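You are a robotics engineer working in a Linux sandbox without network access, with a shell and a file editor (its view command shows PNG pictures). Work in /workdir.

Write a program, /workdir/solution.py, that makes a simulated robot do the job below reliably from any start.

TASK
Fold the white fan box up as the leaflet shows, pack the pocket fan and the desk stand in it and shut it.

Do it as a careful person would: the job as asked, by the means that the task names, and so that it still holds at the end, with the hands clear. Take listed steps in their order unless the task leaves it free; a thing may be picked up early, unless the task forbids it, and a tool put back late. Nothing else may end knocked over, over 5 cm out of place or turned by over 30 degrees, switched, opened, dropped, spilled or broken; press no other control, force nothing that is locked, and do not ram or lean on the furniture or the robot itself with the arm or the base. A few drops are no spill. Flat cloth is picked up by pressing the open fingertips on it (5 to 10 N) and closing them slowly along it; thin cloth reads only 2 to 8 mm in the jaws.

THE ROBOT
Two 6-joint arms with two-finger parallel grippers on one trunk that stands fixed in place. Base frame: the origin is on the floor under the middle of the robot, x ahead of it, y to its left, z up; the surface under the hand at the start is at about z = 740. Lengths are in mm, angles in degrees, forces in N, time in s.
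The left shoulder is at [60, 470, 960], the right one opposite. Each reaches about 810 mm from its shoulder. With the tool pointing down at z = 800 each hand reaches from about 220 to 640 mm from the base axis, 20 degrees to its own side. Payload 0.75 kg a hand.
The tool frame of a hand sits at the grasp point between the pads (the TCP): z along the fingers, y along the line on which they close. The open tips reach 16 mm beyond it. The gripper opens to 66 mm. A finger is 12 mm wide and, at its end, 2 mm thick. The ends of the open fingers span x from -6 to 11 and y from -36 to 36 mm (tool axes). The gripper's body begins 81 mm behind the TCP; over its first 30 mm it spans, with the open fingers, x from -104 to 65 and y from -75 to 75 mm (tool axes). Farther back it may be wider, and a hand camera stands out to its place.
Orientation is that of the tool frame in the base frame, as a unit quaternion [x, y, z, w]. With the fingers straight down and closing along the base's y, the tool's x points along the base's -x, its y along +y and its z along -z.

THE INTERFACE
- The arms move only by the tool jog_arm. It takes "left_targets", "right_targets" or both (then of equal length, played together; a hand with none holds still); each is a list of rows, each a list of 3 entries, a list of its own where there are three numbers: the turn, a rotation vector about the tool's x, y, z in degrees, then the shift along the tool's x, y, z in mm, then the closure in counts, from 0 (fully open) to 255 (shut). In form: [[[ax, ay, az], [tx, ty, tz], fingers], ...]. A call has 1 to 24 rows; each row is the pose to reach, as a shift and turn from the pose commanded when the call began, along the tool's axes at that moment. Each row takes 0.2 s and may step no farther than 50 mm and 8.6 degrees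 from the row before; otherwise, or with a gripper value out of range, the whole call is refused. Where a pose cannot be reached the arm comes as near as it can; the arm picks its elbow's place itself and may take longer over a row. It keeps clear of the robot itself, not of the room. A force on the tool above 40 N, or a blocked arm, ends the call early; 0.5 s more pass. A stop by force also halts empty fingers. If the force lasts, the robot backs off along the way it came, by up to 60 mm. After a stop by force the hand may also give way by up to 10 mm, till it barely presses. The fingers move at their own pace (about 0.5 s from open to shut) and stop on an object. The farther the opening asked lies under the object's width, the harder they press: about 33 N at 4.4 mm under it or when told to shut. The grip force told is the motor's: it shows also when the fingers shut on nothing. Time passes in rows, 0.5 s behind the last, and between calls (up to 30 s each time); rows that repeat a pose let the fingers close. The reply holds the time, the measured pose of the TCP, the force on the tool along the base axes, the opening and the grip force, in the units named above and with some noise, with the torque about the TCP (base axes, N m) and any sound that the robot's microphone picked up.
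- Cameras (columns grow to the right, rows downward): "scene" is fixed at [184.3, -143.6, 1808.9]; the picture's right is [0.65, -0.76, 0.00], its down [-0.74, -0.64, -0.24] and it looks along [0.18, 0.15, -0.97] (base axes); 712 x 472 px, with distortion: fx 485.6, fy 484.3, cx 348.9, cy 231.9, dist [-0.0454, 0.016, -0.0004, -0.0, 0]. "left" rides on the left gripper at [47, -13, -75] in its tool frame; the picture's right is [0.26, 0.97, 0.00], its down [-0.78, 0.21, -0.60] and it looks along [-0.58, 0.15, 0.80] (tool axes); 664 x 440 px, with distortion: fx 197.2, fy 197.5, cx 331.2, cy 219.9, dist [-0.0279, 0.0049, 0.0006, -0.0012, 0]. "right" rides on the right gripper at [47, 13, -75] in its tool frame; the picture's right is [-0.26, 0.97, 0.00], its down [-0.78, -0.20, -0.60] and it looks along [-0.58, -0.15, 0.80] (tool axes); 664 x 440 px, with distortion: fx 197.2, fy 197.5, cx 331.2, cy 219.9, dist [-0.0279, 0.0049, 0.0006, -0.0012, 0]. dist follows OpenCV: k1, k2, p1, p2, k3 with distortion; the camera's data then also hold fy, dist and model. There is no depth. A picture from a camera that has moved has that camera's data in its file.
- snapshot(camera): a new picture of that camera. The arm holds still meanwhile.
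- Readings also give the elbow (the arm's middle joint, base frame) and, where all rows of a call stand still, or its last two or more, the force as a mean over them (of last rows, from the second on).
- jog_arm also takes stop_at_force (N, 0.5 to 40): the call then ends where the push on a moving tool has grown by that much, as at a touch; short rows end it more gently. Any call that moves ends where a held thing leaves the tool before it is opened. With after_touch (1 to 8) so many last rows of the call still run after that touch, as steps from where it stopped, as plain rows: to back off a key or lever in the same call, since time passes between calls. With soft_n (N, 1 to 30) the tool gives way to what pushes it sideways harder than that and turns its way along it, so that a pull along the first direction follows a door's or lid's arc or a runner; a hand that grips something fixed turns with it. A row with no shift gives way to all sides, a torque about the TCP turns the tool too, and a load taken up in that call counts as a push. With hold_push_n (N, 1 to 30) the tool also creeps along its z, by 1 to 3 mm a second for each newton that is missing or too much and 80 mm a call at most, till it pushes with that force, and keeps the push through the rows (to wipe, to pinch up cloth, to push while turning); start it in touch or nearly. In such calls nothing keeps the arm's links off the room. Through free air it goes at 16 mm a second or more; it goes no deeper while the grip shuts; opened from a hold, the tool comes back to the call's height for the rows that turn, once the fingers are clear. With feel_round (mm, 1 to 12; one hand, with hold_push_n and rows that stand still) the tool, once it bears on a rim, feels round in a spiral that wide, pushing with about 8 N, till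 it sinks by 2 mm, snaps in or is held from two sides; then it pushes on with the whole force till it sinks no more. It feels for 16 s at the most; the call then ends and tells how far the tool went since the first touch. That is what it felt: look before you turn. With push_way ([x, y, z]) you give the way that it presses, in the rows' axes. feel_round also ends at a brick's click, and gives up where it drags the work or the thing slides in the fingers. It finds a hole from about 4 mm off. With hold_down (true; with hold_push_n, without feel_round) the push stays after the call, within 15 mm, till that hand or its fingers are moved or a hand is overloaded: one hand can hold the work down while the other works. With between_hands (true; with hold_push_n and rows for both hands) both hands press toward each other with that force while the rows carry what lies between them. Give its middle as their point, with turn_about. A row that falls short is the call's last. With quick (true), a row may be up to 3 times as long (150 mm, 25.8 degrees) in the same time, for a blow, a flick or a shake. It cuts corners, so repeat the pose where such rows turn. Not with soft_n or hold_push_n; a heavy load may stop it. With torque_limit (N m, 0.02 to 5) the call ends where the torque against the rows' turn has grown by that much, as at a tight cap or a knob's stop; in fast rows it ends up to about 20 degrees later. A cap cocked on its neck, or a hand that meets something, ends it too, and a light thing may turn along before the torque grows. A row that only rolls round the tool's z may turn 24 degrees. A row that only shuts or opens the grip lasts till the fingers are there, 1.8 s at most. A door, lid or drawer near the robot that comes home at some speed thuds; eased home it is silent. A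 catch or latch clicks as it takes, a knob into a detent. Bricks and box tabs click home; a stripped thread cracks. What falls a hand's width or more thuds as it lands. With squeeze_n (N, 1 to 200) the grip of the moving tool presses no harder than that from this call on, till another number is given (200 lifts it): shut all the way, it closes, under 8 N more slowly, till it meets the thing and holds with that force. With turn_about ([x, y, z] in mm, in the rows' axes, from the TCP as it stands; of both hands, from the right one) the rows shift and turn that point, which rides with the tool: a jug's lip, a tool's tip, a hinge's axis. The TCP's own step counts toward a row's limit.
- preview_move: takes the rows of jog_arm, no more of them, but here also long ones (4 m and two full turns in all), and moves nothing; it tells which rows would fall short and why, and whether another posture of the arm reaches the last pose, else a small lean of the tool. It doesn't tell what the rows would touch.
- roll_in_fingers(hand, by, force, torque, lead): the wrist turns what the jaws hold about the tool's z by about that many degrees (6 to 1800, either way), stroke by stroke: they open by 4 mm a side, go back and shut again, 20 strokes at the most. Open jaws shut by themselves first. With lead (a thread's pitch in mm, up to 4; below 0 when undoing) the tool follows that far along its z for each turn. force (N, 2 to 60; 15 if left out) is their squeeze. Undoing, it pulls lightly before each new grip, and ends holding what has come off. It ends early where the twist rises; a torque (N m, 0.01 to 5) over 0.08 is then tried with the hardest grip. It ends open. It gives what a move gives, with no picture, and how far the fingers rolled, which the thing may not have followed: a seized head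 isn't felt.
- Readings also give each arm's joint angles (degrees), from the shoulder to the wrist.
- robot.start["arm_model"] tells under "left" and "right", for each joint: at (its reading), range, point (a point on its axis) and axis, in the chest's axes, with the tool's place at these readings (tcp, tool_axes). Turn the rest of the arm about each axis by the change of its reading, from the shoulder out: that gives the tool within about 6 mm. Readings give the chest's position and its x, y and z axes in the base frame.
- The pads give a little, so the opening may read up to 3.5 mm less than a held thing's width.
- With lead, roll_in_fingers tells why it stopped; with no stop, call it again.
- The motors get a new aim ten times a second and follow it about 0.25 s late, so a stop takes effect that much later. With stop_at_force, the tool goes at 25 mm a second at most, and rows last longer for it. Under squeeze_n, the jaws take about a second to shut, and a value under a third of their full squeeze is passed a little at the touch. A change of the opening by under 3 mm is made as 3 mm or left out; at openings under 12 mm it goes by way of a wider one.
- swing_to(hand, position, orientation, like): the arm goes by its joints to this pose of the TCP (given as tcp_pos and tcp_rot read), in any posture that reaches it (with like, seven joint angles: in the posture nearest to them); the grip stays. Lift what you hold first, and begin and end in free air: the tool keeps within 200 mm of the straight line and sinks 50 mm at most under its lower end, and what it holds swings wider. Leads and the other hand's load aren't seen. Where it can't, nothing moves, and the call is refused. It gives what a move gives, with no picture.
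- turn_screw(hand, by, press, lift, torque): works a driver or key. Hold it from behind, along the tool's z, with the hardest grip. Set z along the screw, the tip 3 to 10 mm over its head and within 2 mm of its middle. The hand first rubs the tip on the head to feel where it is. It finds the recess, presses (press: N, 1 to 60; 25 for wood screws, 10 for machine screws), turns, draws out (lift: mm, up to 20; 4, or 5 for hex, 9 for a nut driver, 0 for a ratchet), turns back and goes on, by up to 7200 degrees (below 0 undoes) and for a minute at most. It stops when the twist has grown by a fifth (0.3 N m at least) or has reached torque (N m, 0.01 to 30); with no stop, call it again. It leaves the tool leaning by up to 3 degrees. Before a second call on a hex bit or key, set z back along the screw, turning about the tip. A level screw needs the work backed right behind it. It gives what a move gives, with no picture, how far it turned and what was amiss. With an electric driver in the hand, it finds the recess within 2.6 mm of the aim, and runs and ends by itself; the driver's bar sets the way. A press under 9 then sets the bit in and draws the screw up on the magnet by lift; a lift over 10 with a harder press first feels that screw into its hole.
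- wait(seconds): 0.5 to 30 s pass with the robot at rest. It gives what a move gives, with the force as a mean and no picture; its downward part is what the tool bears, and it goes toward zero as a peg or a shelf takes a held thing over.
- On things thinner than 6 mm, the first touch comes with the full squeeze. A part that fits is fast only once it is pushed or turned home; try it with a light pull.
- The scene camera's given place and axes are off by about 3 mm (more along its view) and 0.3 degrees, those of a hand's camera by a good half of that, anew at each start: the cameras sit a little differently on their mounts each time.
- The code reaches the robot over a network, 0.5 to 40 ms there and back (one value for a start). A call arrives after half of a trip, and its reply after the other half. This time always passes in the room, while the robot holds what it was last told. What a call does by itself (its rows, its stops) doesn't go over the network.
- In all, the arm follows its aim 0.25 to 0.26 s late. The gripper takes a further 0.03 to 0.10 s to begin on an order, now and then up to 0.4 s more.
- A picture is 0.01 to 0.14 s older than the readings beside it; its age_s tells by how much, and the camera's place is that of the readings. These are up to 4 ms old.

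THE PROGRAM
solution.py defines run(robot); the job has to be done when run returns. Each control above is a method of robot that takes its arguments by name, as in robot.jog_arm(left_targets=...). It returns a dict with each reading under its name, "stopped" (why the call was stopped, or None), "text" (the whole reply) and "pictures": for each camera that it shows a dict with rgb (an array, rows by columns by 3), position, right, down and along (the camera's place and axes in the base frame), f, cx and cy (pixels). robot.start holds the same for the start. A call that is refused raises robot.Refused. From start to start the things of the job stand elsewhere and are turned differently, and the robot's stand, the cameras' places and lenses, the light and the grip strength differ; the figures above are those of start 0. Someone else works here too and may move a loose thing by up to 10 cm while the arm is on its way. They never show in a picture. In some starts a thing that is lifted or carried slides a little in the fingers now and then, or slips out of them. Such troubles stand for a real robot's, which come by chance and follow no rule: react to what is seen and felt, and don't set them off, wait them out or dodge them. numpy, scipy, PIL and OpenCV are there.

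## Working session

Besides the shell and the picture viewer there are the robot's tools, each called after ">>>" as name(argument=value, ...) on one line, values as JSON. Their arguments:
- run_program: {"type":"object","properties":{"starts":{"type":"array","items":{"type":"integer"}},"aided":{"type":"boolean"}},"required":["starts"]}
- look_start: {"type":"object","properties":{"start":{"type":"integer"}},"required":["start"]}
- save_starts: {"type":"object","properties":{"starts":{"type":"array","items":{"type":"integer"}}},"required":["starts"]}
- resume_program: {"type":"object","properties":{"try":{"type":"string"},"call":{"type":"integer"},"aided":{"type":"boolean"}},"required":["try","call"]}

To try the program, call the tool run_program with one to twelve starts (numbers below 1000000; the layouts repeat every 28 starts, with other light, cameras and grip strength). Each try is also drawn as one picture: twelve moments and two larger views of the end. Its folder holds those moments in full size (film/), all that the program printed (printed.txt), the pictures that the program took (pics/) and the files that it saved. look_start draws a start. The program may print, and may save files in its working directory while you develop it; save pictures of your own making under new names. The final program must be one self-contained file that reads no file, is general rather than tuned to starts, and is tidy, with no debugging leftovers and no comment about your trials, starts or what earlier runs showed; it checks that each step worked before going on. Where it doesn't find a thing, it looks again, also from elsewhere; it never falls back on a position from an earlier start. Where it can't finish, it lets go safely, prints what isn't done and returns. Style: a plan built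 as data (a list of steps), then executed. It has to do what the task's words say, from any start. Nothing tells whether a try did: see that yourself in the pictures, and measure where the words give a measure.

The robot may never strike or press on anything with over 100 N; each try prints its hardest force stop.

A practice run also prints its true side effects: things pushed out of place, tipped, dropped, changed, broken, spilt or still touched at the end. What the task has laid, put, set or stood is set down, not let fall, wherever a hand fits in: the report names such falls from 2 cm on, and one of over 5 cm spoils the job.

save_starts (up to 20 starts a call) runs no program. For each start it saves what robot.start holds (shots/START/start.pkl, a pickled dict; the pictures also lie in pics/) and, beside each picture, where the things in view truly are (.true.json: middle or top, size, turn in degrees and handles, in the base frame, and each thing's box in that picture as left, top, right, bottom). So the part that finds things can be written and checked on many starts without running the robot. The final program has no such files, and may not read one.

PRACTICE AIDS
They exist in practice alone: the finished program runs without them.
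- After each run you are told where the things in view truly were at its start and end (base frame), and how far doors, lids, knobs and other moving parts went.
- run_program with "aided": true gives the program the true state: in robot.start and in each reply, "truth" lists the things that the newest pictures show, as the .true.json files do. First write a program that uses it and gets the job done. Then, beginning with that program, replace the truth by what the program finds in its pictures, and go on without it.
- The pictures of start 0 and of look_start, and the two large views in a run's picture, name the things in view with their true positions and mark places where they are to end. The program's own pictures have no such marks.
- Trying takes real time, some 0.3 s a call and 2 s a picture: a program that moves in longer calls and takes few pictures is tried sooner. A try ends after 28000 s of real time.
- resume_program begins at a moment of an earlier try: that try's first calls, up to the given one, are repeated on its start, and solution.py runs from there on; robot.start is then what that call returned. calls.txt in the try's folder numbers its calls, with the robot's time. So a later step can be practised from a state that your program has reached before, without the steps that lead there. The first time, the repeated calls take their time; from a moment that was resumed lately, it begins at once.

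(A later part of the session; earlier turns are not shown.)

```bash
cd /workdir; cat src/p6_handling.py | sed -n 1,340p
```

```text
# ---------------------------------------------------------------- holding and sliding the blank

def hold(job, hand, u, v, lean=30, force=18, width=6, height=CARD):
    """Presses the card down with one hand's fingertips."""
    def at(z, lean):
        return finger_at((u, v, height + z), attitude(-90 * SIDE[hand], lean))

    lean = job.lean_for(hand, lean, lambda lean: (at(0, lean), at(110, lean)))
    job.go(**{hand: [at(110, lean)]})
    job.glance(hand)
    job.go(**{hand: [Aim(at(80, lean), width), at(25, lean)]})
    job.go(step=8, **{hand: [at(6, lean), at(0, lean), pushing(0, 0, -force / 2), pushing(0, 0, -force)]})


def slide(job, goal, force=10):
    """Slides the blank over the table to goal, under the fingertips of both hands."""
    beyond = blend(job.box, goal, 1.08)
    spots = {'left': 10 if job.folds['inner'] > 7 else 150, 'right': -195}
    skew = np.tan(np.radians(np.clip(place_of(job.box)[2], -35, 35))) / 2

    def at(hand, z, lean):
        return finger_at((max(skew * spots[hand], 0), spots[hand], CARD + z), attitude(-90 * SIDE[hand], lean))

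    leans = {hand: job.lean_for(hand, 10, lambda lean: [frame @ at(hand, z, lean) for frame in (job.box, beyond) for z in (0, 110)],
                                np.eye(4)) for hand in HANDS}
    job.go(**{hand: [at(hand, 110, leans[hand])] for hand in HANDS})
    job.glance('left')
    job.go(**{hand: [Aim(at(hand, 80, leans[hand]), 20), at(hand, 25, leans[hand])] for hand in HANDS})
    job.go(step=8, **{hand: [at(hand, 6, leans[hand]), at(hand, 0, leans[hand]), pushing(0, 0, -force / 2),
                             pushing(0, 0, -force)] for hand in HANDS})
    paths = {}
    for hand in HANDS:
        tips = [blend(job.box, beyond, t) @ job.aimed(hand) for t in np.linspace(0, 1, 11)]
        pulls = [.8 * force * (B - A)[:2, 3] / max(np.linalg.norm((B - A)[:2, 3]), .6) for A, B in zip(tips, tips[1:])]
        paths[hand] = [Aim(T, None, (*pull, -force)) for T, pull in zip(tips[1:], pulls)]
    job.go(np.eye(4), step=12, rest=2, **paths)
    job.box = goal
    job.go(**{hand: [pushing(0, 0, -force)] for hand in HANDS})
    job.lift_off(*HANDS)


def drag(job, goal):
    """Draws the box over the table to goal by its rolled front wall."""
    grasp = pose([0, RIM_V, RIM_Z - 22], attitude(0, 10))
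    job.go(left=[Aim(pose([0, 0, 110]) @ grasp, OPEN)])
    job.glance('left')
    job.go(left=[Aim(pose([0, 0, 45]) @ grasp, 32)])
    job.go(step=10, left=[grasp])
    job.grip('left', 0, squeeze=20, rest=5)
    job.box = goal
    job.go(step=12, swing=3, rest=2, left=[grasp])
    job.grip('left', 32)
    job.lift_off('left')


# Where the box is to stand for a step, and by how much it may lie nearer, farther or turned.
Station = namedtuple('Station', 'x yaw nearer farther turned')
FAR, NEAR, MIDDLE = Station(332, -5, 15, 12, 4), Station(422, -8, 4, 10, 4), Station(405, -7, 3, 8, 4)
FRONT, TURNED, FREE = Station(395, -7, 25, 18, 7), Station(400, 10, 6, 16, 4), Station(395, 6, 25, 25, 10)


def place_for(job, station):
    """A station's place; it moves out and to the left where the table may begin too far from the robot."""
    x = max(station.x, min(job.first_x - 95, 365))
    return x, 30 + 2 * (x - station.x), station.yaw


def bring_to(job, station):
    place = place_for(job, station)
    for leeway in (1.1, 1.6, 2.2, 4):
        dx, dy, dyaw = place_of(job.box) - place
        if np.linalg.norm([max(-dx / station.nearer, dx / station.farther), dy / 20, dyaw / station.turned]) <= leeway:
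            return
        (drag if 'front' in job.fixed else slide)(job, level(*place))
        job.survey()
    raise Trouble('the blank does not slide to its place')


# ---------------------------------------------------------------- bending a flat panel up

# A crease's frame has x outward along the flat panel; the hand faces along its y (way = 1) or against it.
Crease = namedtuple('Crease', 'place length hand way pinch bend holder rest_angle')
Pinch = namedtuple('Pinch', 'along lean slant roll opening squeeze', defaults=[OPEN, 14])
Bend = namedtuple('Bend', 'along lean peak dwell ramp force lift most', defaults=[None] * 4)
WING = Pinch(0, 15, 2.9, 34, squeeze=17), Bend(0, 15, 172, 4, 10, 2.5, 2.5, 8), (0, 0, 15), 97
CREASES = {
    'far side': Crease((126.5, 0, 0), 53.2, 'left', -1, Pinch(35, 25, 2.5, 30), Bend(35, 30, 148, 10, 6, 2.5, 2.5, 10), (-45, -17), 88),
    'near side': Crease((-126.5, 0, 180), 53.2, 'left', 1, Pinch(-45, 0, 2.5, 30), Bend(-35, 15, 148, 10, 6, 2.5, 2.5, 9), (45, -17), 88),
    'inner': Crease((0, 123.9, 90), 51.6, 'left', -1, Pinch(30, 0, 2.6, 43, 60), Bend(-30, 5, 90, 4, 10, 6, 1, 16), (-25, -52, 45), 35),
    'far wing': Crease((122, -191, 0), 45, 'right', 1, *WING),
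    'near wing': Crease((-122, -191, 180), 45, 'right', -1, *WING),
    'flap': Crease((0, -235.2, -90), 44.5, 'right', 1, WING[0]._replace(squeeze=21), Bend(0, 5, 120, 3), (0, 0, 15), 66)}
# Degrees of slant and newtons of squeeze that are added to a pinch, try after try.
PINCH_TRIES = (0, 0), (0, 4), (.6, 0), (-.5, 4)
SPRING_SET = .575


def pinch_up(job, crease, slant, squeeze):
    """Pinches a flat panel between its edge and a finger pressed on its neighbour, and rolls it up a little."""
    hand, arm, (along, lean, _, roll, opening, _) = crease.hand, job.arms[crease.hand], crease.pinch

    def go(*aims, **options):
        job.go(job.box @ level(*crease.place, z=0), **options, **{hand: aims})

    def at(tilt, x, z, width, lean):
        return finger_at((x, along, z), turn([0, tilt, 0]) @ attitude(90 * crease.way, lean), crease.way, width)

    x = crease.length + 6 - opening
    at = partial(at, lean=job.lean_for(hand, lean, lambda lean: (at(slant, x, 95, OPEN, lean), at(-roll, x, 0, 50, lean)),
                                       job.box @ level(*crease.place, z=0)))
    go(Aim(at(slant, x, 95, OPEN), OPEN))
    job.glance(hand)
    go(Aim(at(slant, x, 25, opening), opening))
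    go(at(slant, x, 10, opening), step=8)
    job.settle(hand)
    go(at(slant, x, CARD, opening), pushing(0, 0, -6), step=3)
    go(Aim(None, crease.length + 1, (-3, 0, -6)), rest=3, squeeze=30)
    width = arm.width
    x = (inv(job.box @ level(*crease.place, z=0)) @ arm.tip())[0, 3] - width / 2
    try:
        go(Aim(at(slant, x, CARD + 1.5, width), None, (0, 0, -10)), Aim(at(slant, x, CARD, width), None, (0, 0, -15)),
           pushing(0, 0, -20))
        job.grip(hand, crease.length - 8, squeeze=squeeze)
        go(*[Aim(at(tilt, x, CARD, width), None, (-2, 0, -20)) for tilt in (-8, -roll)], swing=1.7)
        job.wait(2)
        go(at(-.75 * roll, x, CARD, width), at(-roll / 2, x, CARD, width), pushing(0, 0, 0), step=6, swing=5)
    except Slipped:
        pass
    go(*[Aim(at(-roll / 2, x - 8, 6, OPEN), OPEN, (0, 0, 0))] * 3, at(-roll / 2, x - 8, 25, OPEN), at(0, x - 8, 70, OPEN),
       step=4, squeeze=200)


def bend_over(job, crease, angle, peak):
    """Bends a panel that stands at angle on to peak with the outer finger, and keeps it there a while."""
    hand, length, (along, lean, _, dwell, ramp, force, lift, most) = crease.hand, crease.length, crease.bend

    def go(*aims, **options):
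        job.go(job.box @ level(*crease.place, z=0), **options, **{hand: aims})

    def at(x, z, lean):
        return finger_at((x, along, z), turn([0, ramp, 0]) @ attitude(90 * crease.way, lean), -crease.way)

    def under(angle, effort=1, depth=15):
        (c, s), pad = unit(angle), unit(85 - ramp)
        if angle < 85 - ramp:
            edge = np.array([length * c + HALF * s, HALF + length * s - HALF * c])
            point = edge - pad * min(depth, (edge[1] - 2) / pad[1])
        else:
            point = (length - depth) * c + HALF * s, HALF + (length - depth) * s - HALF * c
        push = -force * s - np.interp(angle, [35, 65], [7, 0]), 0, lift * c * np.interp(angle, [30, 60], [.3, 1])
        return Aim(at(*point), None, effort * np.array(push))

    at = partial(at, lean=job.lean_for(hand, lean, lambda lean: [at(length + 10, z, lean) for z in (0, 95)],
                                       job.box @ level(*crease.place, z=0)))
    outside, low, first = (length + 10, 2.5, 8) if angle < 55 else (length * unit(angle)[0] + 28, length - 15, 66)
    go(Aim(at(outside, 95), OPEN))
    job.glance(hand)
    go(at(outside, low + 18))
    go(at(outside, low), step=6)
    go(*[under(a) for a in span(first, 66, 6)], step=5)
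    go(*[under(a) for a in np.linspace(66, peak, 11)], step=8, rest=1)
    job.press_on(hand, most, 2)
    for _ in range(dwell // 2):
        job.press_on(hand, most, 1)
        job.wait(1.3)
    clear = max(22, length * unit(SPRING_SET * peak - 15)[0] + 12)
    go(*[under(a, 0) for a in np.linspace(peak, 75, 7)], at(clear, length - 15), at(clear, length + 30), step=14)


def wring_over(job, crease, angle, peak, opening=30):
    """Takes a panel that stands at angle by its faces and turns it about its crease; a low one is taken twice."""
    hand, length, (along, lean, _, dwell, *_) = crease.hand, crease.length, crease.bend

    def go(*aims, **options):
        job.go(job.box @ level(*crease.place, z=0), **options, **{hand: aims})

    def at(slope, point, finger=0, lean=0):
        R = turn([0, 90 - slope, 0]) @ attitude(90 * crease.way, lean)
        return finger_at((point[0], along, HALF + point[1]), R, finger, opening)

    at = partial(at, lean=job.lean_for(hand, lean, lambda lean: [at(a, 20 * unit(a), 0, lean) for a in (50, peak)],
                                       job.box @ level(*crease.place, z=0)))
    go(Aim(at(90, (length, 95)), OPEN))
    job.glance(hand)
    for goal in (72, peak) if angle < 35 else (peak,):
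        slope, edge = max(angle, 50), length * unit(angle) + HALF * unit(angle - 90)
        depth = min(24, (edge[1] - 1) / unit(slope)[1])
        tip, outer = edge - depth * unit(slope), -crease.way
        go(Aim(at(slope, tip + (12, 0) + 45 * unit(slope), outer), opening))
        go(at(slope, tip + (12, 0), outer), at(slope, tip + (1, 0), outer), step=7)
        go(Aim(at(slope, (length - depth) * unit(slope)), 0), step=2, rest=5, squeeze=30)
        if goal == peak:
            job.lift_off(OTHER[hand])
            job.go(**{OTHER[hand]: [pose([0, -130 * SIDE[hand], 150], attitude(90 * SIDE[hand], 27))]})
        with suppress(Slipped):
            go(*[Aim(at(a, (length - depth) * unit(a)), None, (0, 0, -3)) for a in np.linspace(slope, goal, 6)], swing=5)
            job.wait(dwell)
            angle = SPRING_SET * goal
            go(*[Aim(at(a, (length - depth) * unit(a)), None, (0, 0, 0)) for a in np.linspace(goal, max(angle, 50), 4)])
        job.grip(hand, opening)
        job.go(step=15, **{hand: [job.aimed(hand) @ pose([0, 0, -45])]})


def fold_panel(job, name, bend=bend_over, enough=7):
    """Pinches a panel up till it stands at enough degrees to get under it, and bends it past its place."""
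    crease = CREASES[name]

    def keep_down():
        if not job.arms[OTHER[crease.hand]].push.any():
            hold(job, OTHER[crease.hand], *crease.holder)

    for slant, squeeze in PINCH_TRIES:
        if job.folds[name] < enough:
            keep_down()
            pinch_up(job, crease, crease.pinch.slant + slant, crease.pinch.squeeze + squeeze)
            job.folds[name] = 12
            job.survey({name: 12}, [crease.hand], behind=270)
    if job.folds[name] < 7:
        raise Trouble(f'the {name} did not come up from the table')
    keep_down()
    peak = job.peaks.get(name, crease.bend.peak)
    if name in job.peaks and job.folds[name] > crease.rest_angle / 2:
        peak = min(peak + np.clip((crease.rest_angle - job.folds[name]) / SPRING_SET, 0, 20), 176)
    bend(job, crease, job.folds[name], peak)
    job.peaks[name], job.folds[name] = peak, crease.rest_angle
    job.lift_off(OTHER[crease.hand])


# ---------------------------------------------------------------- the ears and the side walls

def fold_ear(job, name, peak, radius=43, height=17):
    """Swings an ear of a standing side wall inward with the corner of the outer finger."""
    su, sv = 1 if 'far' in name else -1, 1 if 'front' in name else -1
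    hand = 'left' if sv > 0 else 'right'

    def at(angle, lean, z=height, off=HALF, force=0):
        (c, s), width = unit(angle), np.interp(angle, [-30, 0, 45], [OPEN, 44, 34])
        R = attitude(-sv * (90 - su * np.interp(angle, [70, 155], [0, 55])), lean)
        point = np.array([su * (127.5 - radius * s + off * c), sv * (60.7 + radius * c + off * s), z])
        return Aim(pose(point - R[:, 1] * su * sv * width / 2 + R[:, 0] * TIP_HALF, R), width,
                   (-su * c * force, -sv * s * force, 0))

    first = int(np.clip(job.folds[name] - 3, -33, -15))
    hold(job, OTHER[hand], -45 * su, -17 * sv)
    at = partial(at, lean=job.lean_for(hand, 22, lambda lean: [at(first, lean, 110, 16).pose] + [
        at(a, lean).pose for a in (first, 45, 90, peak)]))
    job.go(**{hand: [at(first, z=110, off=16)]})
    job.glance(hand)
    job.go(**{hand: [at(first, z=68, off=16)]})
    job.go(step=12, **{hand: [at(first, off=16)]})
    peak += 4 * job.attempt
    job.go(step=7, **{hand: [at(a, force=1.5 * (a > 0)) for a in (*range(first, peak - 8, 15), peak)]})
    job.press_on(hand, 8)
    job.wait(3)
    job.go(step=12, **{hand: [at(a) for a in (135, 120, 100, 80)] + [at(75, off=12), at(75, z=90, off=12)]})
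    job.folds[name] = 85
    job.go(**{hand: [pose([0, 130 * sv, 150], attitude(-90 * sv, 27))]})
    job.lift_off(OTHER[hand])


def square_side(job, name):
    """Pushes a side wall upright again, as folding its ears leaves it leaning outward."""
    su = 1 if 'far' in name else -1

    def at(u, z, lean):
        return Aim(finger_at((su * u, 35, z), attitude(-90, lean), su, 60), 60)

    hold(job, 'right', -45 * su, -17)
    at = partial(at, lean=job.lean_for('left', 30, lambda lean: [at(150, z, lean).pose for z in (39, 100)]))
    job.go(left=[at(150, 100)])
    job.glance('left')
    job.go(step=10, left=[at(150, 39)])
    job.go(step=4, rest=3, left=[at(123 - 2 * job.attempt, 39)])
    job.go(step=8, left=[at(145, 39), at(145, 90)])
    job.folds[name] = 89
    job.go(left=[pose([0, 130, 150], attitude(-90, 27))])
    job.lift_off('right')


# ---------------------------------------------------------------- the rolled front wall

RIM_V, RIM_Z, BASE_HOLDER = 60.8, 55.9, (-30, -12, 38)


def on_inner(front, rim, inner, r):
    """(v, z) of the point on the inner wall's under side that is r from its crease, and the way it bends."""
    angle = front + rim + inner
    point = (64.1, HALF) + 53.1 * unit(front) + 6.7 * unit(front + rim) + r * unit(angle) + HALF * unit(angle - 90)
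    return point, angle


def inner_edge(job):
    return on_inner(job.folds['front'], job.folds['rim'], job.folds['inner'], 54.6)[0]


def raise_front(job, u=30):
    """Bends the front wall up against the ears with the outer finger under the creased inner wall."""
    def at(v, z, push=(0, 0)):
        return Aim(finger_at((u, v, z), attitude(0, 5, -27), 1), OPEN, np.r_[0, push])

    def under(front):
        point, angle = on_inner(front, 5, 72, 10)
        return at(*point, np.interp(front, [0, 30, 90], [11, 9, 8]) * unit(angle + 75))

    hold(job, 'right', *BASE_HOLDER)
    v, z = inner_edge(job)
    job.go(left=[at(v + 12, 110)])
    job.glance('left')
    job.go(step=12, left=[at(v + 12, z + 5), at(v + 4, z - 8), at(140, 10), at(130, 10)])
    job.follow(5, left=[under(front) for front in (0, 8, 16, 26, 38, 50, 62, 74, 83, 87)])
    job.go(step=10, left=[under(front)._replace(push=(0, 0, 0)) for front in (75, 60, 48)] + [at(125, 55), at(135, 115)])
    job.folds['front'] = 45
    job.lift_off('right')


def on_wall(v, z, push=(0, 0), width=OPEN):
    """The left hand astride the front wall, with its inner fingertip at (v, z)."""
    return Aim(finger_at((30, v, z), attitude(0, 5), -1, width), width, np.r_[0, push])


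def lay_inner_over(job, last):
    """Pushes the front wall up by the inner wall and bends that over the ears; returns the aims it went through."""
    rim, bend = job.folds['rim'], job.folds['rim'] + job.folds['inner']
    stages = [(job.folds['front'], 0, bend, 1), (62, 2, bend + 6, 2), (74, 3, bend + 13, 3), (84, 5, bend + 23, 4),
              (86, 6, bend + 34, 5)] + [(88, 9, angle, 6) for angle in span(last - 22, last, 11) if angle > bend + 41]
    path = []
    for front, give, angle, force in stages:
        (v, z), angle = on_inner(front, rim + give, min(angle, max(last, bend)) - rim - give, 40)
        path.append(on_wall(v + 2 * unit(angle)[1], z, force * unit(angle + 85)))
    hold(job, 'right', *BASE_HOLDER)
    outside = max(inner_edge(job)[0] + 18, 130)
    job.go(left=[on_wall(outside, 125)])
    job.glance('left')
    job.go(left=[on_wall(outside, path[0].pose[2, 3])])
    job.follow(4, 6, left=path)
    return [on_wall(outside, 125)] + path


def crease_inner(job):
    """Bends the inner wall well over once, so that its crease gives way first when the wall is rolled."""
```

```bash
cd /workdir; W=200 dev/w 119_start201 535 700 | head -150
```

```text
## runs/119_start201
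535 survey  403.6,30.0,10.0 d 2.5,-1.4,0.1 n741 s0.85 err -2.4,-3.0,0.0 rim=90/86 inner=90/93 Ffe=85/90 Nfe=83/90 Nw*=98/99
535 == 16 crease the flap
536 hold:9 l:-3.3,-2.1,111.6 e-3.3,2.7,-2.5 w66 p0,0,0 F-4,8,0 |406,33,10
537 glance left 402.7,31.5,9.8 d -0.6,1.7,-0.2 n150 s0.94 err -3.3,-1.5,-0.2
538 hold:11 l:1.4,-7.1,27.9 e1.4,-2.3,-1.2 w7 p0,0,0 F1,-1,3 |406,33,10
539 hold:12 l:1.9,-5.4,4.0 e1.9,-0.6,-0.1 w7 p0,0,-18 F-0,1,29 |406,33,10
540 pinch_up:111 r:6.2,-251.2,94.4 e1.3,1.5,-0.2 w66 p0,0,0 F-7,-3,-0 |406,33,10
541 glance right 402.9,31.3,9.9 d 0.2,-0.2,0.1 n72 s0.99 err -3.1,-1.7,-0.1
542 pinch_up:113 r:3.4,-251.7,23.5 e-1.4,1.0,-1.1 w66 p0,0,0 F1,1,3 |406,33,10
543 pinch_up:114 r:3.3,-251.8,8.5 e-1.5,0.9,-1.1 w66 p0,0,0 F-1,0,3 |406,33,10
544 pinch_up:115 r:4.6,-253.2,8.9 e-0.2,-0.5,-0.7 w66 p0,0,0 F-4,-1,-1 |406,33,10
545 pinch_up:116 r:4.7,-253.7,2.4 e-0.1,-0.9,-0.0 w66 p0,0,-6 F-3,-2,13 |406,33,10
546 pinch_up:117 r:5.0,-254.8,2.0 e0.1,-2.1,-0.5 w47 p-0,3,-6 F-7,-4,12 |406,33,10
547 pinch_up:121 r:5.0,-254.9,1.8 e0.1,-0.1,-1.1 w47 p0,0,-20 F1,1,26 |406,33,10
548 pinch_up:123 r:5.0,-254.8,1.8 e0.2,0.0,-1.1 w47 p0,0,-20 F-1,0,25 |406,33,10
549 pinch_up:124 r:6.9,-252.4,12.9 e2.1,-2.4,-4.2 w35 p-0,2,-20 F3,-3,17 |406,33,10
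550 pinch_up:125 |406,32,10
551 pinch_up:126 r:5.7,-255.3,9.7 e0.8,-1.9,-1.3 w36 p0,0,0 F6,3,-4 |406,32,10
552 pinch_up:129 r:7.0,-256.3,72.8 e2.2,-0.2,1.5 w66 p0,0,0 F8,4,-3 |406,33,10
553 survey:83 r:1.7,-269.8,168.9 e1.7,0.2,-1.1 w66 p0,0,0 F-8,-0,-1 |406,33,10
555 survey  404.1,30.6,10.1 d 1.0,-0.9,0.2 n475 s0.96 err -1.9,-2.4,0.1 rim=90/86 inner=90/93 flap*=2/0 Ffe=85/90 Nfe=83/90
556 pinch_up:111 r:5.0,-251.4,95.2 e0.1,1.4,0.5 w66 p0,0,0 F-6,-3,0 |406,33,10
557 glance right 403.2,31.2,10.0 d -0.8,0.7,-0.1 n71 s0.99 err -2.8,-1.8,-0.0
558 pinch_up:113 r:4.9,-250.6,26.6 e0.1,2.1,2.0 w66 p0,0,0 F2,1,4 |406,33,10
559 pinch_up:114 r:5.2,-250.0,11.8 e0.3,2.7,2.2 w66 p0,0,0 F1,0,3 |406,33,10
560 pinch_up:115 r:5.0,-251.6,10.2 e0.1,1.1,0.5 w66 p0,0,0 F-1,-0,3 |406,33,10
561 pinch_up:115 r:4.7,-252.0,9.8 e-0.2,0.8,0.1 w66 p0,0,0 F2,0,-0 |406,33,10
562 pinch_up:116 r:5.9,-254.5,2.3 e1.1,-1.8,-0.1 w66 p0,0,-6 F-3,-1,12 |406,33,10
563 pinch_up:117 r:6.2,-254.9,1.9 e1.4,-2.1,-0.5 w47 p-0,3,-6 F-3,-2,15 |406,32,10
564 pinch_up:121 r:5.7,-255.3,1.9 e0.9,-0.5,-1.0 w47 p0,0,-20 F2,2,23 |406,32,10
565 pinch_up:123 r:6.1,-257.6,1.8 e1.3,-2.7,-1.1 w42 p0,0,-20 F1,1,26 |406,32,10
566 pinch_up:124 r:7.2,-250.2,13.4 e2.3,-0.1,-3.7 w35 p0,2,-20 F1,-3,20 |406,32,10
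567 pinch_up:125 |406,32,10
568 pinch_up:126 r:3.6,-256.4,10.4 e-1.2,-3.0,-0.6 w37 p0,0,0 F6,4,-5 |406,32,10
569 pinch_up:129 r:6.4,-258.4,71.0 e1.5,-2.2,-0.3 w66 p0,0,0 F8,4,-4 |406,32,10
570 survey:83 r:0.6,-272.0,169.2 e0.6,-2.0,-0.8 w66 p0,0,0 F-7,-0,-1 |406,32,10
572 survey  404.0,30.3,10.1 d 0.6,-1.1,0.2 n476 s0.96 err -2.0,-1.7,0.1 rim=90/86 inner=90/93 flap*=2/0 Ffe=85/90 Nfe=83/90
573 pinch_up:111 r:5.9,-254.3,92.8 e1.1,-1.6,-1.5 w66 p0,0,0 F-6,-4,1 |406,32,10
574 glance right 403.6,30.8,9.9 d -0.3,0.6,-0.3 n70 s0.97 err -2.4,-1.2,-0.1
575 pinch_up:113 r:6.1,-255.6,23.4 e1.3,-2.9,-0.9 w66 p0,0,0 F2,0,3 |406,32,10
576 pinch_up:114 r:4.9,-253.9,7.5 e0.1,-1.2,-1.7 w66 p0,0,0 F-0,-1,3 |406,32,10
577 pinch_up:115 r:6.4,-253.6,8.1 e1.6,-0.9,-1.2 w66 p0,0,0 F6,2,-5 |406,32,10
578 pinch_up:115 r:5.6,-251.9,9.3 e0.8,0.8,-0.0 w66 p0,0,0 F7,3,-6 |407,32,10
579 pinch_up:115 r:5.7,-253.3,9.4 e0.9,-0.6,0.1 w66 p0,0,0 F-5,-3,-0 |407,32,10
580 pinch_up:116 r:6.5,-254.0,2.5 e1.7,-1.3,0.4 w66 p0,0,-6 F-4,0,13 |407,32,10
581 pinch_up:117 r:7.3,-257.4,2.1 e2.4,-4.7,0.0 w46 p-0,3,-6 F-6,-5,12 |407,32,10
582 pinch_up:121 r:6.4,-257.6,1.8 e1.6,-0.1,-0.9 w46 p0,0,-20 F5,2,26 |407,32,10
583 pinch_up:123 r:6.6,-258.4,1.7 e1.7,-0.9,-1.0 w39 p0,0,-20 F2,1,27 |407,32,10
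584 pinch_up:124 r:7.1,-252.2,13.3 e2.3,0.6,-3.4 w36 p-0,2,-20 F3,-2,18 |407,32,10
585 pinch_up:125 |407,32,10
586 pinch_up:126 r:2.5,-257.8,10.4 e-2.3,-1.7,-0.3 w37 p0,0,0 F6,3,-6 |407,32,10
587 pinch_up:129 r:5.6,-261.1,71.2 e0.7,-1.7,-0.1 w66 p0,0,0 F6,2,-3 |407,32,10
588 survey:83 r:1.2,-271.1,168.8 e1.2,-1.1,-1.2 w66 p0,0,0 F-8,-1,-0 |407,32,10
590 survey  404.5,30.1,10.1 d 0.7,-0.9,0.2 n477 s0.96 err -2.5,-1.9,0.1 rim=90/86 inner=90/93 flap*=2/0 Ffe=85/90 Nfe=83/90
591 pinch_up:111 r:5.0,-251.8,96.5 e0.2,0.9,1.6 w66 p0,0,0 F-7,-2,1 |407,32,10
592 glance right 403.9,30.7,9.9 d -0.5,0.8,-0.2 n72 s0.99 err -3.1,-1.3,-0.1
593 pinch_up:113 r:3.7,-253.0,24.7 e-1.1,-0.3,-0.2 w66 p0,0,0 F1,-0,3 |407,32,10
594 pinch_up:114 r:3.8,-252.8,8.8 e-1.1,-0.1,-1.1 w66 p0,0,0 F2,0,3 |407,32,10
595 pinch_up:115 r:4.5,-253.2,9.4 e-0.3,-0.5,-0.5 w66 p0,0,0 F1,0,-0 |407,32,10
596 pinch_up:116 r:4.7,-253.1,2.0 e-0.1,-0.4,-0.7 w66 p0,0,-6 F-5,-3,8 |407,32,10
597 pinch_up:117 r:5.2,-254.6,2.2 e0.4,-1.8,-0.5 w47 p0,3,-6 F-2,-2,11 |407,32,10
598 pinch_up:121 r:4.2,-255.2,1.7 e-0.6,-0.7,-1.4 w46 p0,0,-20 F1,-0,22 |407,32,10
599 pinch_up:123 r:4.1,-255.4,1.7 e-0.7,-0.8,-1.4 w45 p0,0,-20 F0,1,24 |407,32,10
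600 pinch_up:124 r:5.7,-250.2,13.3 e0.8,-0.4,-3.7 w35 p-0,2,-20 F1,-3,19 |407,32,10
601 pinch_up:125 |407,32,10
602 pinch_up:126 r:3.4,-253.5,9.7 e-1.4,-0.4,-1.2 w37 p0,0,0 F3,2,-4 |407,32,10
603 pinch_up:129 r:5.4,-257.5,72.5 e0.6,-1.5,1.2 w66 p0,0,0 F8,5,-4 |407,32,10
604 survey:83 r:1.3,-271.5,171.1 e1.3,-1.5,1.1 w66 p0,0,0 F-7,-1,-1 |407,32,10
606 survey  404.5,30.2,10.2 d 0.5,-0.6,0.3 n471 s0.96 err -2.5,-1.8,0.2 rim=90/86 inner=90/93 flap*=3/0 Ffe=85/90 Nfe=83/90
606 !! trouble fold_panel:219 the flap did not come up from the table
607 let_go:45 l:0.7,-4.7,4.2 e2.3,-1.5,0.1 w7 p0,0,0 F0,-0,9 r:-0.2,-270.7,171.3 e1.5,-1.3,1.3 w66 p0,0,0 F-7,-0,-0 |407,32,10
608 let_go:45 l:-2.3,15.7,82.7 e-0.9,-1.9,1.4 w7 p0,0,0 F5,-9,-4 r:0.0,-270.6,171.4 e1.8,-1.2,1.4 w66 p0,0,0 F-6,-0,0 |406,33,10
609 let_go:45 l:-2.9,17.2,169.5 e-1.5,-0.4,-0.5 w7 p0,0,0 F1,-2,-4 r:0.1,-270.6,171.5 e1.8,-1.2,1.5 w66 p0,0,0 F-4,-0,1 |406,33,10
610 let_go:50 l:-29.0,380.2,226.0 e-27.5,362.7,56.0 w7 p0,0,0 F6,-3,1 |406,33,10
611 let_go:50 r:-169.8,-405.8,226.0 e-168.1,-136.5,56.0 w66 p0,0,0 F5,1,2 |406,33,10
612 survey:83 l:-0.5,111.8,169.2 e-0.5,1.8,-0.8 w66 p0,0,0 F-4,5,1 r:-0.5,-270.7,169.0 e-0.5,-0.7,-1.0 w66 p0,0,0 F-7,-0,-1 |406,33,10
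615 survey  403.9,29.9,10.3 d -0.7,-0.2,0.1 n707 s0.87 err -2.1,-3.1,0.3 rim=90/86 inner=90/93 lid=3/-0 flap*=0/0 Ffe=85/90 Nfe=83/90
616 hold:9 l:0.3,-2.7,115.4 e0.3,2.1,1.3 w66 p0,0,0 F-5,9,-0 |406,33,10
617 glance left 402.9,30.8,9.9 d -0.8,1.0,-0.4 n156 s0.93 err -3.1,-2.2,-0.1
618 hold:11 l:0.5,-3.7,29.1 e0.5,1.1,-0.0 w6 p0,0,0 F1,-1,2 |406,33,10
619 hold:12 l:0.9,-2.7,4.1 e0.9,2.1,0.0 w6 p0,0,-18 F1,-1,27 |406,33,10
620 pinch_up:111 r:5.0,-253.8,94.8 e0.1,-1.1,0.2 w66 p0,0,0 F-7,-3,0 |406,33,10
621 glance right 403.4,31.1,10.1 d 0.5,0.3,0.2 n73 s0.97 err -2.6,-1.9,0.1
622 pinch_up:113 r:6.0,-253.0,24.8 e1.2,-0.2,0.2 w66 p0,0,0 F-1,1,4 |406,33,10
623 pinch_up:114 r:6.2,-252.8,10.2 e1.3,-0.1,0.5 w66 p0,0,0 F1,0,3 |406,33,10
624 pinch_up:115 r:4.7,-253.1,9.1 e-0.1,-0.4,-0.6 w66 p0,0,0 F5,2,-6 |406,33,10
625 pinch_up:116 r:4.2,-253.3,2.3 e-0.6,-0.6,-0.1 w66 p0,0,-6 F-2,-1,10 |406,33,10
626 pinch_up:117 r:4.8,-254.5,2.1 e-0.1,-1.8,-0.3 w47 p0,3,-6 F-1,-2,10 |406,33,10
627 pinch_up:121 r:4.7,-255.0,1.9 e-0.1,-0.4,-1.0 w47 p0,0,-20 F0,1,23 |406,33,10
628 pinch_up:123 r:4.6,-255.8,1.8 e-0.2,-1.2,-1.1 w45 p0,0,-20 F1,1,25 |406,33,10
629 pinch_up:124 r:6.2,-250.6,13.4 e1.3,-0.8,-3.7 w35 p0,2,-20 F1,-3,18 |406,33,10
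630 pinch_up:125 |406,33,10
631 pinch_up:126 r:2.4,-254.9,10.1 e-2.4,-1.7,-0.9 w37 p0,0,0 F7,5,-6 |406,33,10
632 pinch_up:129 r:4.7,-257.1,69.4 e-0.1,-1.2,-1.9 w66 p0,0,0 F8,5,-4 |406,33,10
633 survey:83 r:1.3,-270.7,170.4 e1.3,-0.6,0.4 w66 p0,0,0 F-7,-0,-1 |406,33,10
635 survey  404.0,30.5,10.3 d 0.6,-0.7,0.2 n472 s0.96 err -2.0,-2.5,0.3 rim=90/86 inner=90/93 flap*=2/0 Ffe=85/90 Nfe=83/90
636 pinch_up:111 r:4.8,-253.6,95.7 e-0.0,-0.9,1.1 w66 p0,0,0 F-6,-3,1 |406,33,10
637 glance right 403.4,31.2,10.1 d -0.5,0.8,-0.2 n74 s0.99 err -2.6,-1.8,0.1
638 pinch_up:113 r:4.6,-249.9,24.6 e-0.2,2.9,0.0 w66 p0,0,0 F1,-0,3 |406,33,10
639 pinch_up:114 r:3.7,-249.8,8.7 e-1.1,2.9,-0.9 w66 p0,0,0 F-0,0,3 |406,33,10
640 pinch_up:115 r:5.0,-252.5,8.8 e0.2,0.2,-0.9 w66 p0,0,0 F-1,0,-4 |406,33,10
641 pinch_up:116 r:6.4,-253.3,2.4 e1.6,-0.6,0.0 w66 p0,0,-6 F-2,0,8 |406,33,10
642 pinch_up:117 r:6.7,-255.2,2.3 e1.9,-2.5,-0.1 w46 p0,3,-6 F-4,-2,8 |406,32,10
643 pinch_up:121 r:4.4,-256.7,2.0 e-0.4,-1.4,-0.9 w46 p0,0,-20 F6,3,22 |406,32,10
644 pinch_up:123 r:4.6,-258.1,2.0 e-0.2,-2.9,-0.9 w41 p0,0,-20 F3,2,24 |406,32,10
645 pinch_up:124 r:5.7,-251.0,13.2 e0.9,-0.5,-3.6 w35 p0,2,-20 F-1,-4,19 |406,32,10
646 pinch_up:125 |406,32,10
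647 pinch_up:126 r:2.6,-255.3,9.4 e-2.2,-1.5,-1.5 w36 p0,0,0 F7,4,-6 |406,32,10
648 pinch_up:129 r:5.0,-259.3,70.2 e0.1,-2.2,-1.1 w66 p0,0,0 F6,3,-4 |406,32,10
649 survey:83 r:1.6,-270.1,171.1 e1.6,-0.1,1.1 w66 p0,0,0 F-7,-1,-0 |406,32,10
651 survey  404.3,30.3,10.3 d 0.7,-1.0,0.2 n470 s0.95 err -1.7,-1.7,0.3 rim=90/86 inner=90/93 flap*=2/0 Ffe=85/90 Nfe=83/90
652 pinch_up:111 r:7.0,-254.2,95.7 e2.1,-1.5,1.5 w66 p0,0,0 F-6,-2,1 |406,32,10
653 glance right 403.3,31.3,10.1 d -0.7,1.1,-0.1 n76 s0.97 err -2.7,-0.7,0.1
654 pinch_up:113 r:4.2,-256.0,27.0 e-0.7,-3.3,2.7 w66 p0,0,0 F2,1,3 |406,32,10
655 pinch_up:114 r:3.0,-256.1,10.2 e-1.9,-3.4,0.9 w66 p0,0,0 F-0,-1,3 |406,32,10
656 pinch_up:115 r:6.2,-253.5,9.5 e1.3,-0.8,0.2 w66 p0,0,0 F-5,-3,3 |406,32,10
657 pinch_up:115 r:5.0,-252.7,9.2 e0.1,0.1,-0.1 w66 p0,0,0 F-2,-1,-1 |406,32,10
658 pinch_up:116 r:4.6,-252.8,2.6 e-0.2,-0.0,0.5 w66 p0,0,-6 F-4,-2,14 |406,32,10
659 pinch_up:117 r:5.5,-256.0,1.9 e0.7,-3.3,-0.2 w46 p0,3,-6 F-8,-5,15 |407,32,10
660 pinch_up:121 r:5.2,-256.1,1.8 e0.4,-0.0,-0.9 w46 p0,0,-20 F2,2,25 |407,32,10
661 pinch_up:123 r:5.5,-259.1,1.7 e0.7,-3.0,-1.0 w39 p0,0,-20 F1,-0,26 |407,32,10
662 pinch_up:124 r:6.6,-252.1,13.1 e1.8,-0.7,-3.5 w34 p0,2,-20 F-0,-3,21 |407,32,10
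663 pinch_up:125 |406,32,10
664 pinch_up:126 r:4.3,-256.6,10.4 e-0.5,-2.0,-0.3 w36 p0,0,0 F5,3,-5 |406,32,10
665 pinch_up:129 r:6.5,-258.8,73.0 e1.7,-0.7,1.7 w66 p0,0,0 F8,4,-3 |406,32,10
666 survey:83 r:1.6,-271.4,168.8 e1.6,-1.4,-1.2 w66 p0,0,0 F-7,-0,-1 |406,32,10
668 survey  404.0,30.2,10.3 d 0.4,-1.2,0.2 n474 s0.96 err -2.0,-1.8,0.3 rim=90/86 inner=90/93 flap*=2/0 Ffe=85/90 Nfe=83/90
669 pinch_up:111 r:5.2,-253.1,94.3 e0.3,-0.3,-0.6 w66 p0,0,0 F-7,-4,0 |406,32,10
670 glance right 404.4,31.3,10.1 d 0.7,1.0,-0.2 n70 s1.00 err -1.6,-0.7,0.1
671 pinch_up:113 r:4.6,-250.4,23.3 e-0.3,2.3,-1.6 w66 p0,0,0 F1,0,3 |406,32,10
672 pinch_up:114 r:3.3,-250.4,8.4 e-1.5,2.4,-1.5 w66 p0,0,0 F-0,1,4 |406,32,10
673 pinch_up:115 r:4.5,-251.8,9.1 e-0.3,1.0,-0.8 w66 p0,0,0 F3,2,-4 |406,32,10
674 pinch_up:115 r:5.4,-253.2,10.0 e0.5,-0.5,0.1 w66 p0,0,0 F2,2,-6 |406,32,10
675 pinch_up:116 r:5.9,-254.3,2.2 e1.0,-1.6,-0.5 w66 p0,0,-6 F-3,-1,10 |406,32,10
676 pinch_up:117 r:6.6,-254.8,2.2 e1.8,-2.1,-0.5 w47 p0,3,-6 F-4,-3,13 |406,32,10
677 pinch_up:121 r:4.5,-256.4,1.9 e-0.3,-1.6,-1.2 w46 p0,0,-20 F4,4,22 |406,32,10
678 pinch_up:123 r:4.5,-257.8,2.0 e-0.3,-3.0,-1.1 w42 p0,0,-20 F3,2,24 |406,32,10
679 pinch_up:124 r:5.8,-250.4,13.1 e0.9,-0.4,-3.9 w36 p0,2,-20 F1,-3,18 |406,32,10
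680 pinch_up:125 |406,32,10
681 pinch_up:126 r:4.0,-256.0,11.2 e-0.9,-2.6,0.2 w37 p0,0,0 F5,4,-4 |406,32,10
682 pinch_up:129 r:6.6,-257.5,73.2 e1.8,-1.3,2.0 w66 p0,0,0 F8,3,-4 |406,32,10
683 survey:83 r:1.5,-271.1,169.5 e1.5,-1.1,-0.5 w66 p0,0,0 F-7,-1,0 |406,32,10
685 survey  404.3,30.5,10.3 d -0.3,-0.8,0.2 n466 s0.95 err -1.7,-1.5,0.3 rim=90/86 inner=90/93 flap*=2/0 Ffe=85/90 Nfe=83/90
685 !! trouble fold_panel:219 the flap did not come up from the table
686 let_go:45 l:-0.8,-2.4,4.3 e0.6,1.9,0.2 w6 p0,0,0 F3,-6,4 r:0.7,-270.2,169.6 e1.6,-1.0,-0.4 w66 p0,0,0 F-5,-1,-0 |406,32,10
687 let_go:45 l:-2.8,16.6,82.7 e-1.6,0.1,1.4 w6 p0,0,0 F5,-8,-3 r:0.9,-270.2,169.7 e1.8,-0.9,-0.3 w66 p0,0,0 F-6,-1,0 |406,33,10
688 let_go:45 l:-3.6,16.5,169.9 e-2.4,0.1,-0.1 w6 p0,0,0 F2,-2,-4 r:1.1,-270.1,169.8 e2.0,-0.9,-0.2 w66 p0,0,0 F-6,1,0 |406,33,10
689 let_go:50 l:-26.8,379.3,226.2 e-25.6,362.9,56.2 w6 p0,0,0 F6,-3,1 |406,33,10
690 let_go:50 r:-170.8,-405.9,225.5 e-169.9,-136.6,55.5 w66 p0,0,0 F6,-1,2 |406,33,10
```

```bash
cd /workdir; cat dev/pinches.py; python3 dev/pinches.py 119 2>&1 | cut -c1-220 | head -90; W=200 dev/w 119_start201 815 872 | grep -v "go:"
```

```text
import re,glob,sys
for d in sorted(sum([glob.glob(f'runs/{p}*') for p in sys.argv[2:]],[])):
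    L=open(d+'/out.txt').read().split('\n');step=None;cur=[]
    for l in L:
        m=re.match(r'(\d+) == (\d+)',l)
        if m:step=m[2]
        if step not in sys.argv[1].split(','):continue
        if ' pinch_up:' in l and ' w' in l:
            m=re.match(r'(\d+) \. pinch_up:(\d+) \w:(\S+) e(\S+) w(\d+) p(\S+) F(\S+)',l);cur.append(m.groups())
        if ' survey ' in l and cur:
            k=[i for i,c in enumerate(cur) if c[5].endswith('-6')]
            if k:
                c=cur[k[0]:k[0]+5]
                st=re.search(r'\*=(\S+)',l)
                print(d[5:],step,c[0][0],' '.join(f"w{x[4]}e{x[3].split(',',1)[1] if step in('16','10') else x[3]}" for x in c),'->',st and st[1])
            cur=[]
## runs/119_start201
815 pinch_up:113 r:4.1,-251.5,24.7 e-0.7,1.2,0.4 w66 p0,0,0 F0,1,2 |407,31,10
816 pinch_up:114 r:3.8,-250.8,9.6 e-1.0,1.9,0.4 w66 p0,0,0 F1,-0,2 |407,31,10
817 pinch_up:115 r:3.8,-253.1,8.1 e-1.1,-0.4,-1.2 w66 p0,0,0 F-5,-1,2 |407,31,10
818 pinch_up:115 r:6.8,-251.7,12.3 e1.9,1.0,3.1 w66 p0,0,0 F6,3,-4 |407,31,10
819 pinch_up:115 r:4.9,-252.4,9.4 e0.1,0.3,0.1 w66 p0,0,0 F-5,-1,2 |407,31,10
820 pinch_up:116 r:4.4,-253.4,2.6 e-0.5,-0.7,0.5 w66 p0,0,-6 F-3,-1,12 |407,31,10
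821 pinch_up:117 r:5.1,-256.2,2.1 e0.3,-3.5,-0.0 w46 p-0,3,-6 F-8,-6,12 |407,31,10
822 pinch_up:121 r:4.9,-256.3,1.9 e0.1,-0.1,-0.8 w46 p0,0,-20 F-0,1,25 |407,31,10
823 pinch_up:123 r:5.2,-259.0,1.9 e0.4,-2.8,-0.8 w40 p0,0,-20 F0,-0,23 |407,31,10
824 pinch_up:124 r:6.2,-251.9,13.2 e1.4,-0.4,-3.7 w35 p-0,2,-20 F0,-4,19 |407,31,10
825 pinch_up:125 |407,31,10
826 pinch_up:126 r:5.2,-255.4,9.7 e0.4,-0.6,-1.1 w36 p0,0,0 F5,4,-5 |407,31,10
827 pinch_up:129 r:5.6,-258.6,71.4 e0.8,-0.6,0.1 w66 p0,0,0 F7,4,-3 |407,31,10
828 survey:83 r:-0.1,-270.4,169.4 e-0.1,-0.4,-0.6 w66 p0,0,0 F-8,-1,-2 |407,31,10
830 survey  404.7,28.5,10.6 d 0.3,-1.6,0.2 n470 s0.96 err -2.3,-2.5,0.6 rim=90/86 inner=90/93 flap*=2/0 Ffe=84/90 Nfe=83/90
831 pinch_up:111 r:5.2,-253.4,94.8 e0.4,-0.7,-0.1 w66 p0,0,0 F-6,-3,1 |407,31,10
832 glance right 405.6,29.2,10.2 d 1.0,0.5,-0.4 n70 s0.99 err -1.4,-1.8,0.2
833 pinch_up:113 r:5.4,-250.6,26.8 e0.6,2.2,1.9 w66 p0,0,0 F0,-1,3 |407,31,10
834 pinch_up:114 r:5.1,-250.2,11.9 e0.3,2.5,2.0 w66 p0,0,0 F1,0,3 |407,30,10
835 pinch_up:115 r:5.0,-252.7,10.1 e0.1,-0.0,0.2 w66 p0,0,0 F0,1,2 |407,30,10
836 pinch_up:116 r:4.7,-253.2,1.8 e-0.2,-0.5,-0.9 w66 p0,0,-6 F1,2,14 |407,30,10
837 pinch_up:117 r:5.2,-254.6,2.3 e0.3,-1.9,-0.4 w47 p-0,3,-6 F-2,-2,10 |407,31,10
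838 pinch_up:121 r:5.2,-254.9,2.1 e0.4,-0.3,-1.0 w47 p0,0,-20 F-2,-1,27 |407,31,10
839 pinch_up:123 r:5.2,-254.8,2.1 e0.4,-0.1,-1.0 w46 p0,0,-20 F-3,-1,28 |407,31,10
840 pinch_up:124 r:6.4,-251.2,15.5 e1.6,-1.3,-1.6 w41 p-0,2,-20 F-1,-4,22 |407,31,10 flap=35
841 pinch_up:125 |407,31,10
842 pinch_up:126 r:5.7,-256.9,11.1 e0.9,-3.7,0.2 w37 p0,0,0 F2,0,-0 |407,31,10 flap=20
843 pinch_up:129 r:6.2,-256.1,71.1 e1.3,0.1,-0.2 w66 p0,0,0 F8,4,-3 |407,31,10 flap=16
844 survey:83 r:1.1,-270.9,169.3 e1.1,-0.9,-0.7 w66 p0,0,0 F-8,-0,-1 |407,31,10
846 survey  404.7,28.7,10.6 d -0.9,-0.3,0.4 n472 s0.95 err -2.3,-2.3,0.6 rim=90/86 inner=90/93 lid=4/-0 flap*=15/16 Ffe=84/90 Nfe=83/90
847 wring_over:183 r:4.6,-281.8,95.9 e1.2,-2.1,-0.9 w66 p0,0,0 F-7,-3,-0 |407,31,10
848 glance right 403.8,29.3,10.6 d -0.8,0.8,-0.0 n55 s0.98 err -3.2,-1.7,0.6
849 wring_over:189 r:4.1,-301.7,45.5 e1.5,-1.3,-1.2 w30 p0,0,0 F1,0,3 |407,31,10
850 wring_over:190 r:3.4,-263.1,10.0 e0.8,-2.6,-2.2 w30 p0,0,0 F-6,-1,4 |407,31,10
851 wring_over:191 r:2.6,-255.7,28.2 e-0.0,0.5,1.8 w2 p0,0,0 F3,1,-3 |407,31,10 lid=3 flap=43
852 wring_over:196 r:2.6,-245.1,30.4 e-0.7,0.3,-2.1 w2 p0,0,-3 F-1,1,-3 |407,30,10 lid=1 flap=68
853 wring_over:197 |407,30,10
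854 wring_over:199 r:3.1,-254.4,26.0 e0.4,1.8,-0.4 w2 p0,0,0 F1,2,2 |407,30,10 flap=48
855 wring_over:200 r:2.6,-256.5,24.7 e-0.1,-0.3,-1.8 w30 p0,0,0 F-0,1,2 |407,30,10 flap=37
856 wring_over:201 r:-0.9,-286.6,62.3 e0.4,-1.6,1.5 w30 p0,0,0 F7,0,-4 |407,30,10
857 wring_over:189 r:2.2,-286.6,55.6 e-0.5,-2.9,-0.0 w30 p0,0,0 F-5,-1,3 |407,30,10
858 wring_over:190 r:2.6,-245.8,20.3 e-0.0,-2.1,-0.9 w30 p0,0,0 F-5,-2,4 |407,30,10
859 wring_over:191 r:3.5,-245.7,17.6 e0.8,2.8,0.3 w2 p0,0,0 F-4,2,2 |407,30,10 flap=47
860 wring_over:193 l:-1.5,-3.9,110.0 e-0.7,-0.3,0.0 w6 p0,0,0 F0,-2,-5 |409,28,10
861 wring_over:194 l:1.8,129.0,154.7 e1.8,-1.0,4.7 w6 p0,0,0 F6,-5,-1 |409,28,10
862 wring_over:196 r:2.0,-226.3,15.9 e-1.0,-1.5,-3.5 w2 p0,0,-3 F-7,-6,4 |410,30,9 flap=119
863 wring_over:197 |410,30,9
864 wring_over:199 r:6.8,-244.9,20.5 e3.5,-2.3,-0.3 w2 p0,0,0 F3,-0,2 |411,26,10 flap=68
865 wring_over:200 r:6.4,-244.4,20.4 e3.1,-1.8,-0.4 w30 p0,0,0 F3,0,1 |411,27,10
866 wring_over:201 r:0.4,-258.8,62.2 e1.0,-0.0,-0.4 w30 p0,0,0 F7,2,-6 |411,27,10
867 fold_panel:226 l:0.9,130.0,155.3 e0.9,0.0,5.3 w6 p0,0,0 F2,-4,-2 |411,27,10
868 survey:83 l:-0.3,110.2,170.5 e-0.3,0.2,0.5 w66 p0,0,0 F-4,4,-0 r:0.5,-270.1,168.1 e0.5,-0.1,-1.9 w66 p0,0,0 F-7,-1,-1 |411,27,10
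871 survey  409.2,23.9,10.6 d 4.3,-6.3,0.0 n668 s0.86 err -1.8,-3.1,0.6 rim=90/86 inner=90/93 lid=4/0 flap*=64/67 Ffe=84/90 Nfe=83/90
871 == 17 pack the fan
872 take:466 l:-4.4,116.4,170.6 e-0.2,0.1,0.6 w66 p0,0,0 F-4,4,0 |411,27,10
```

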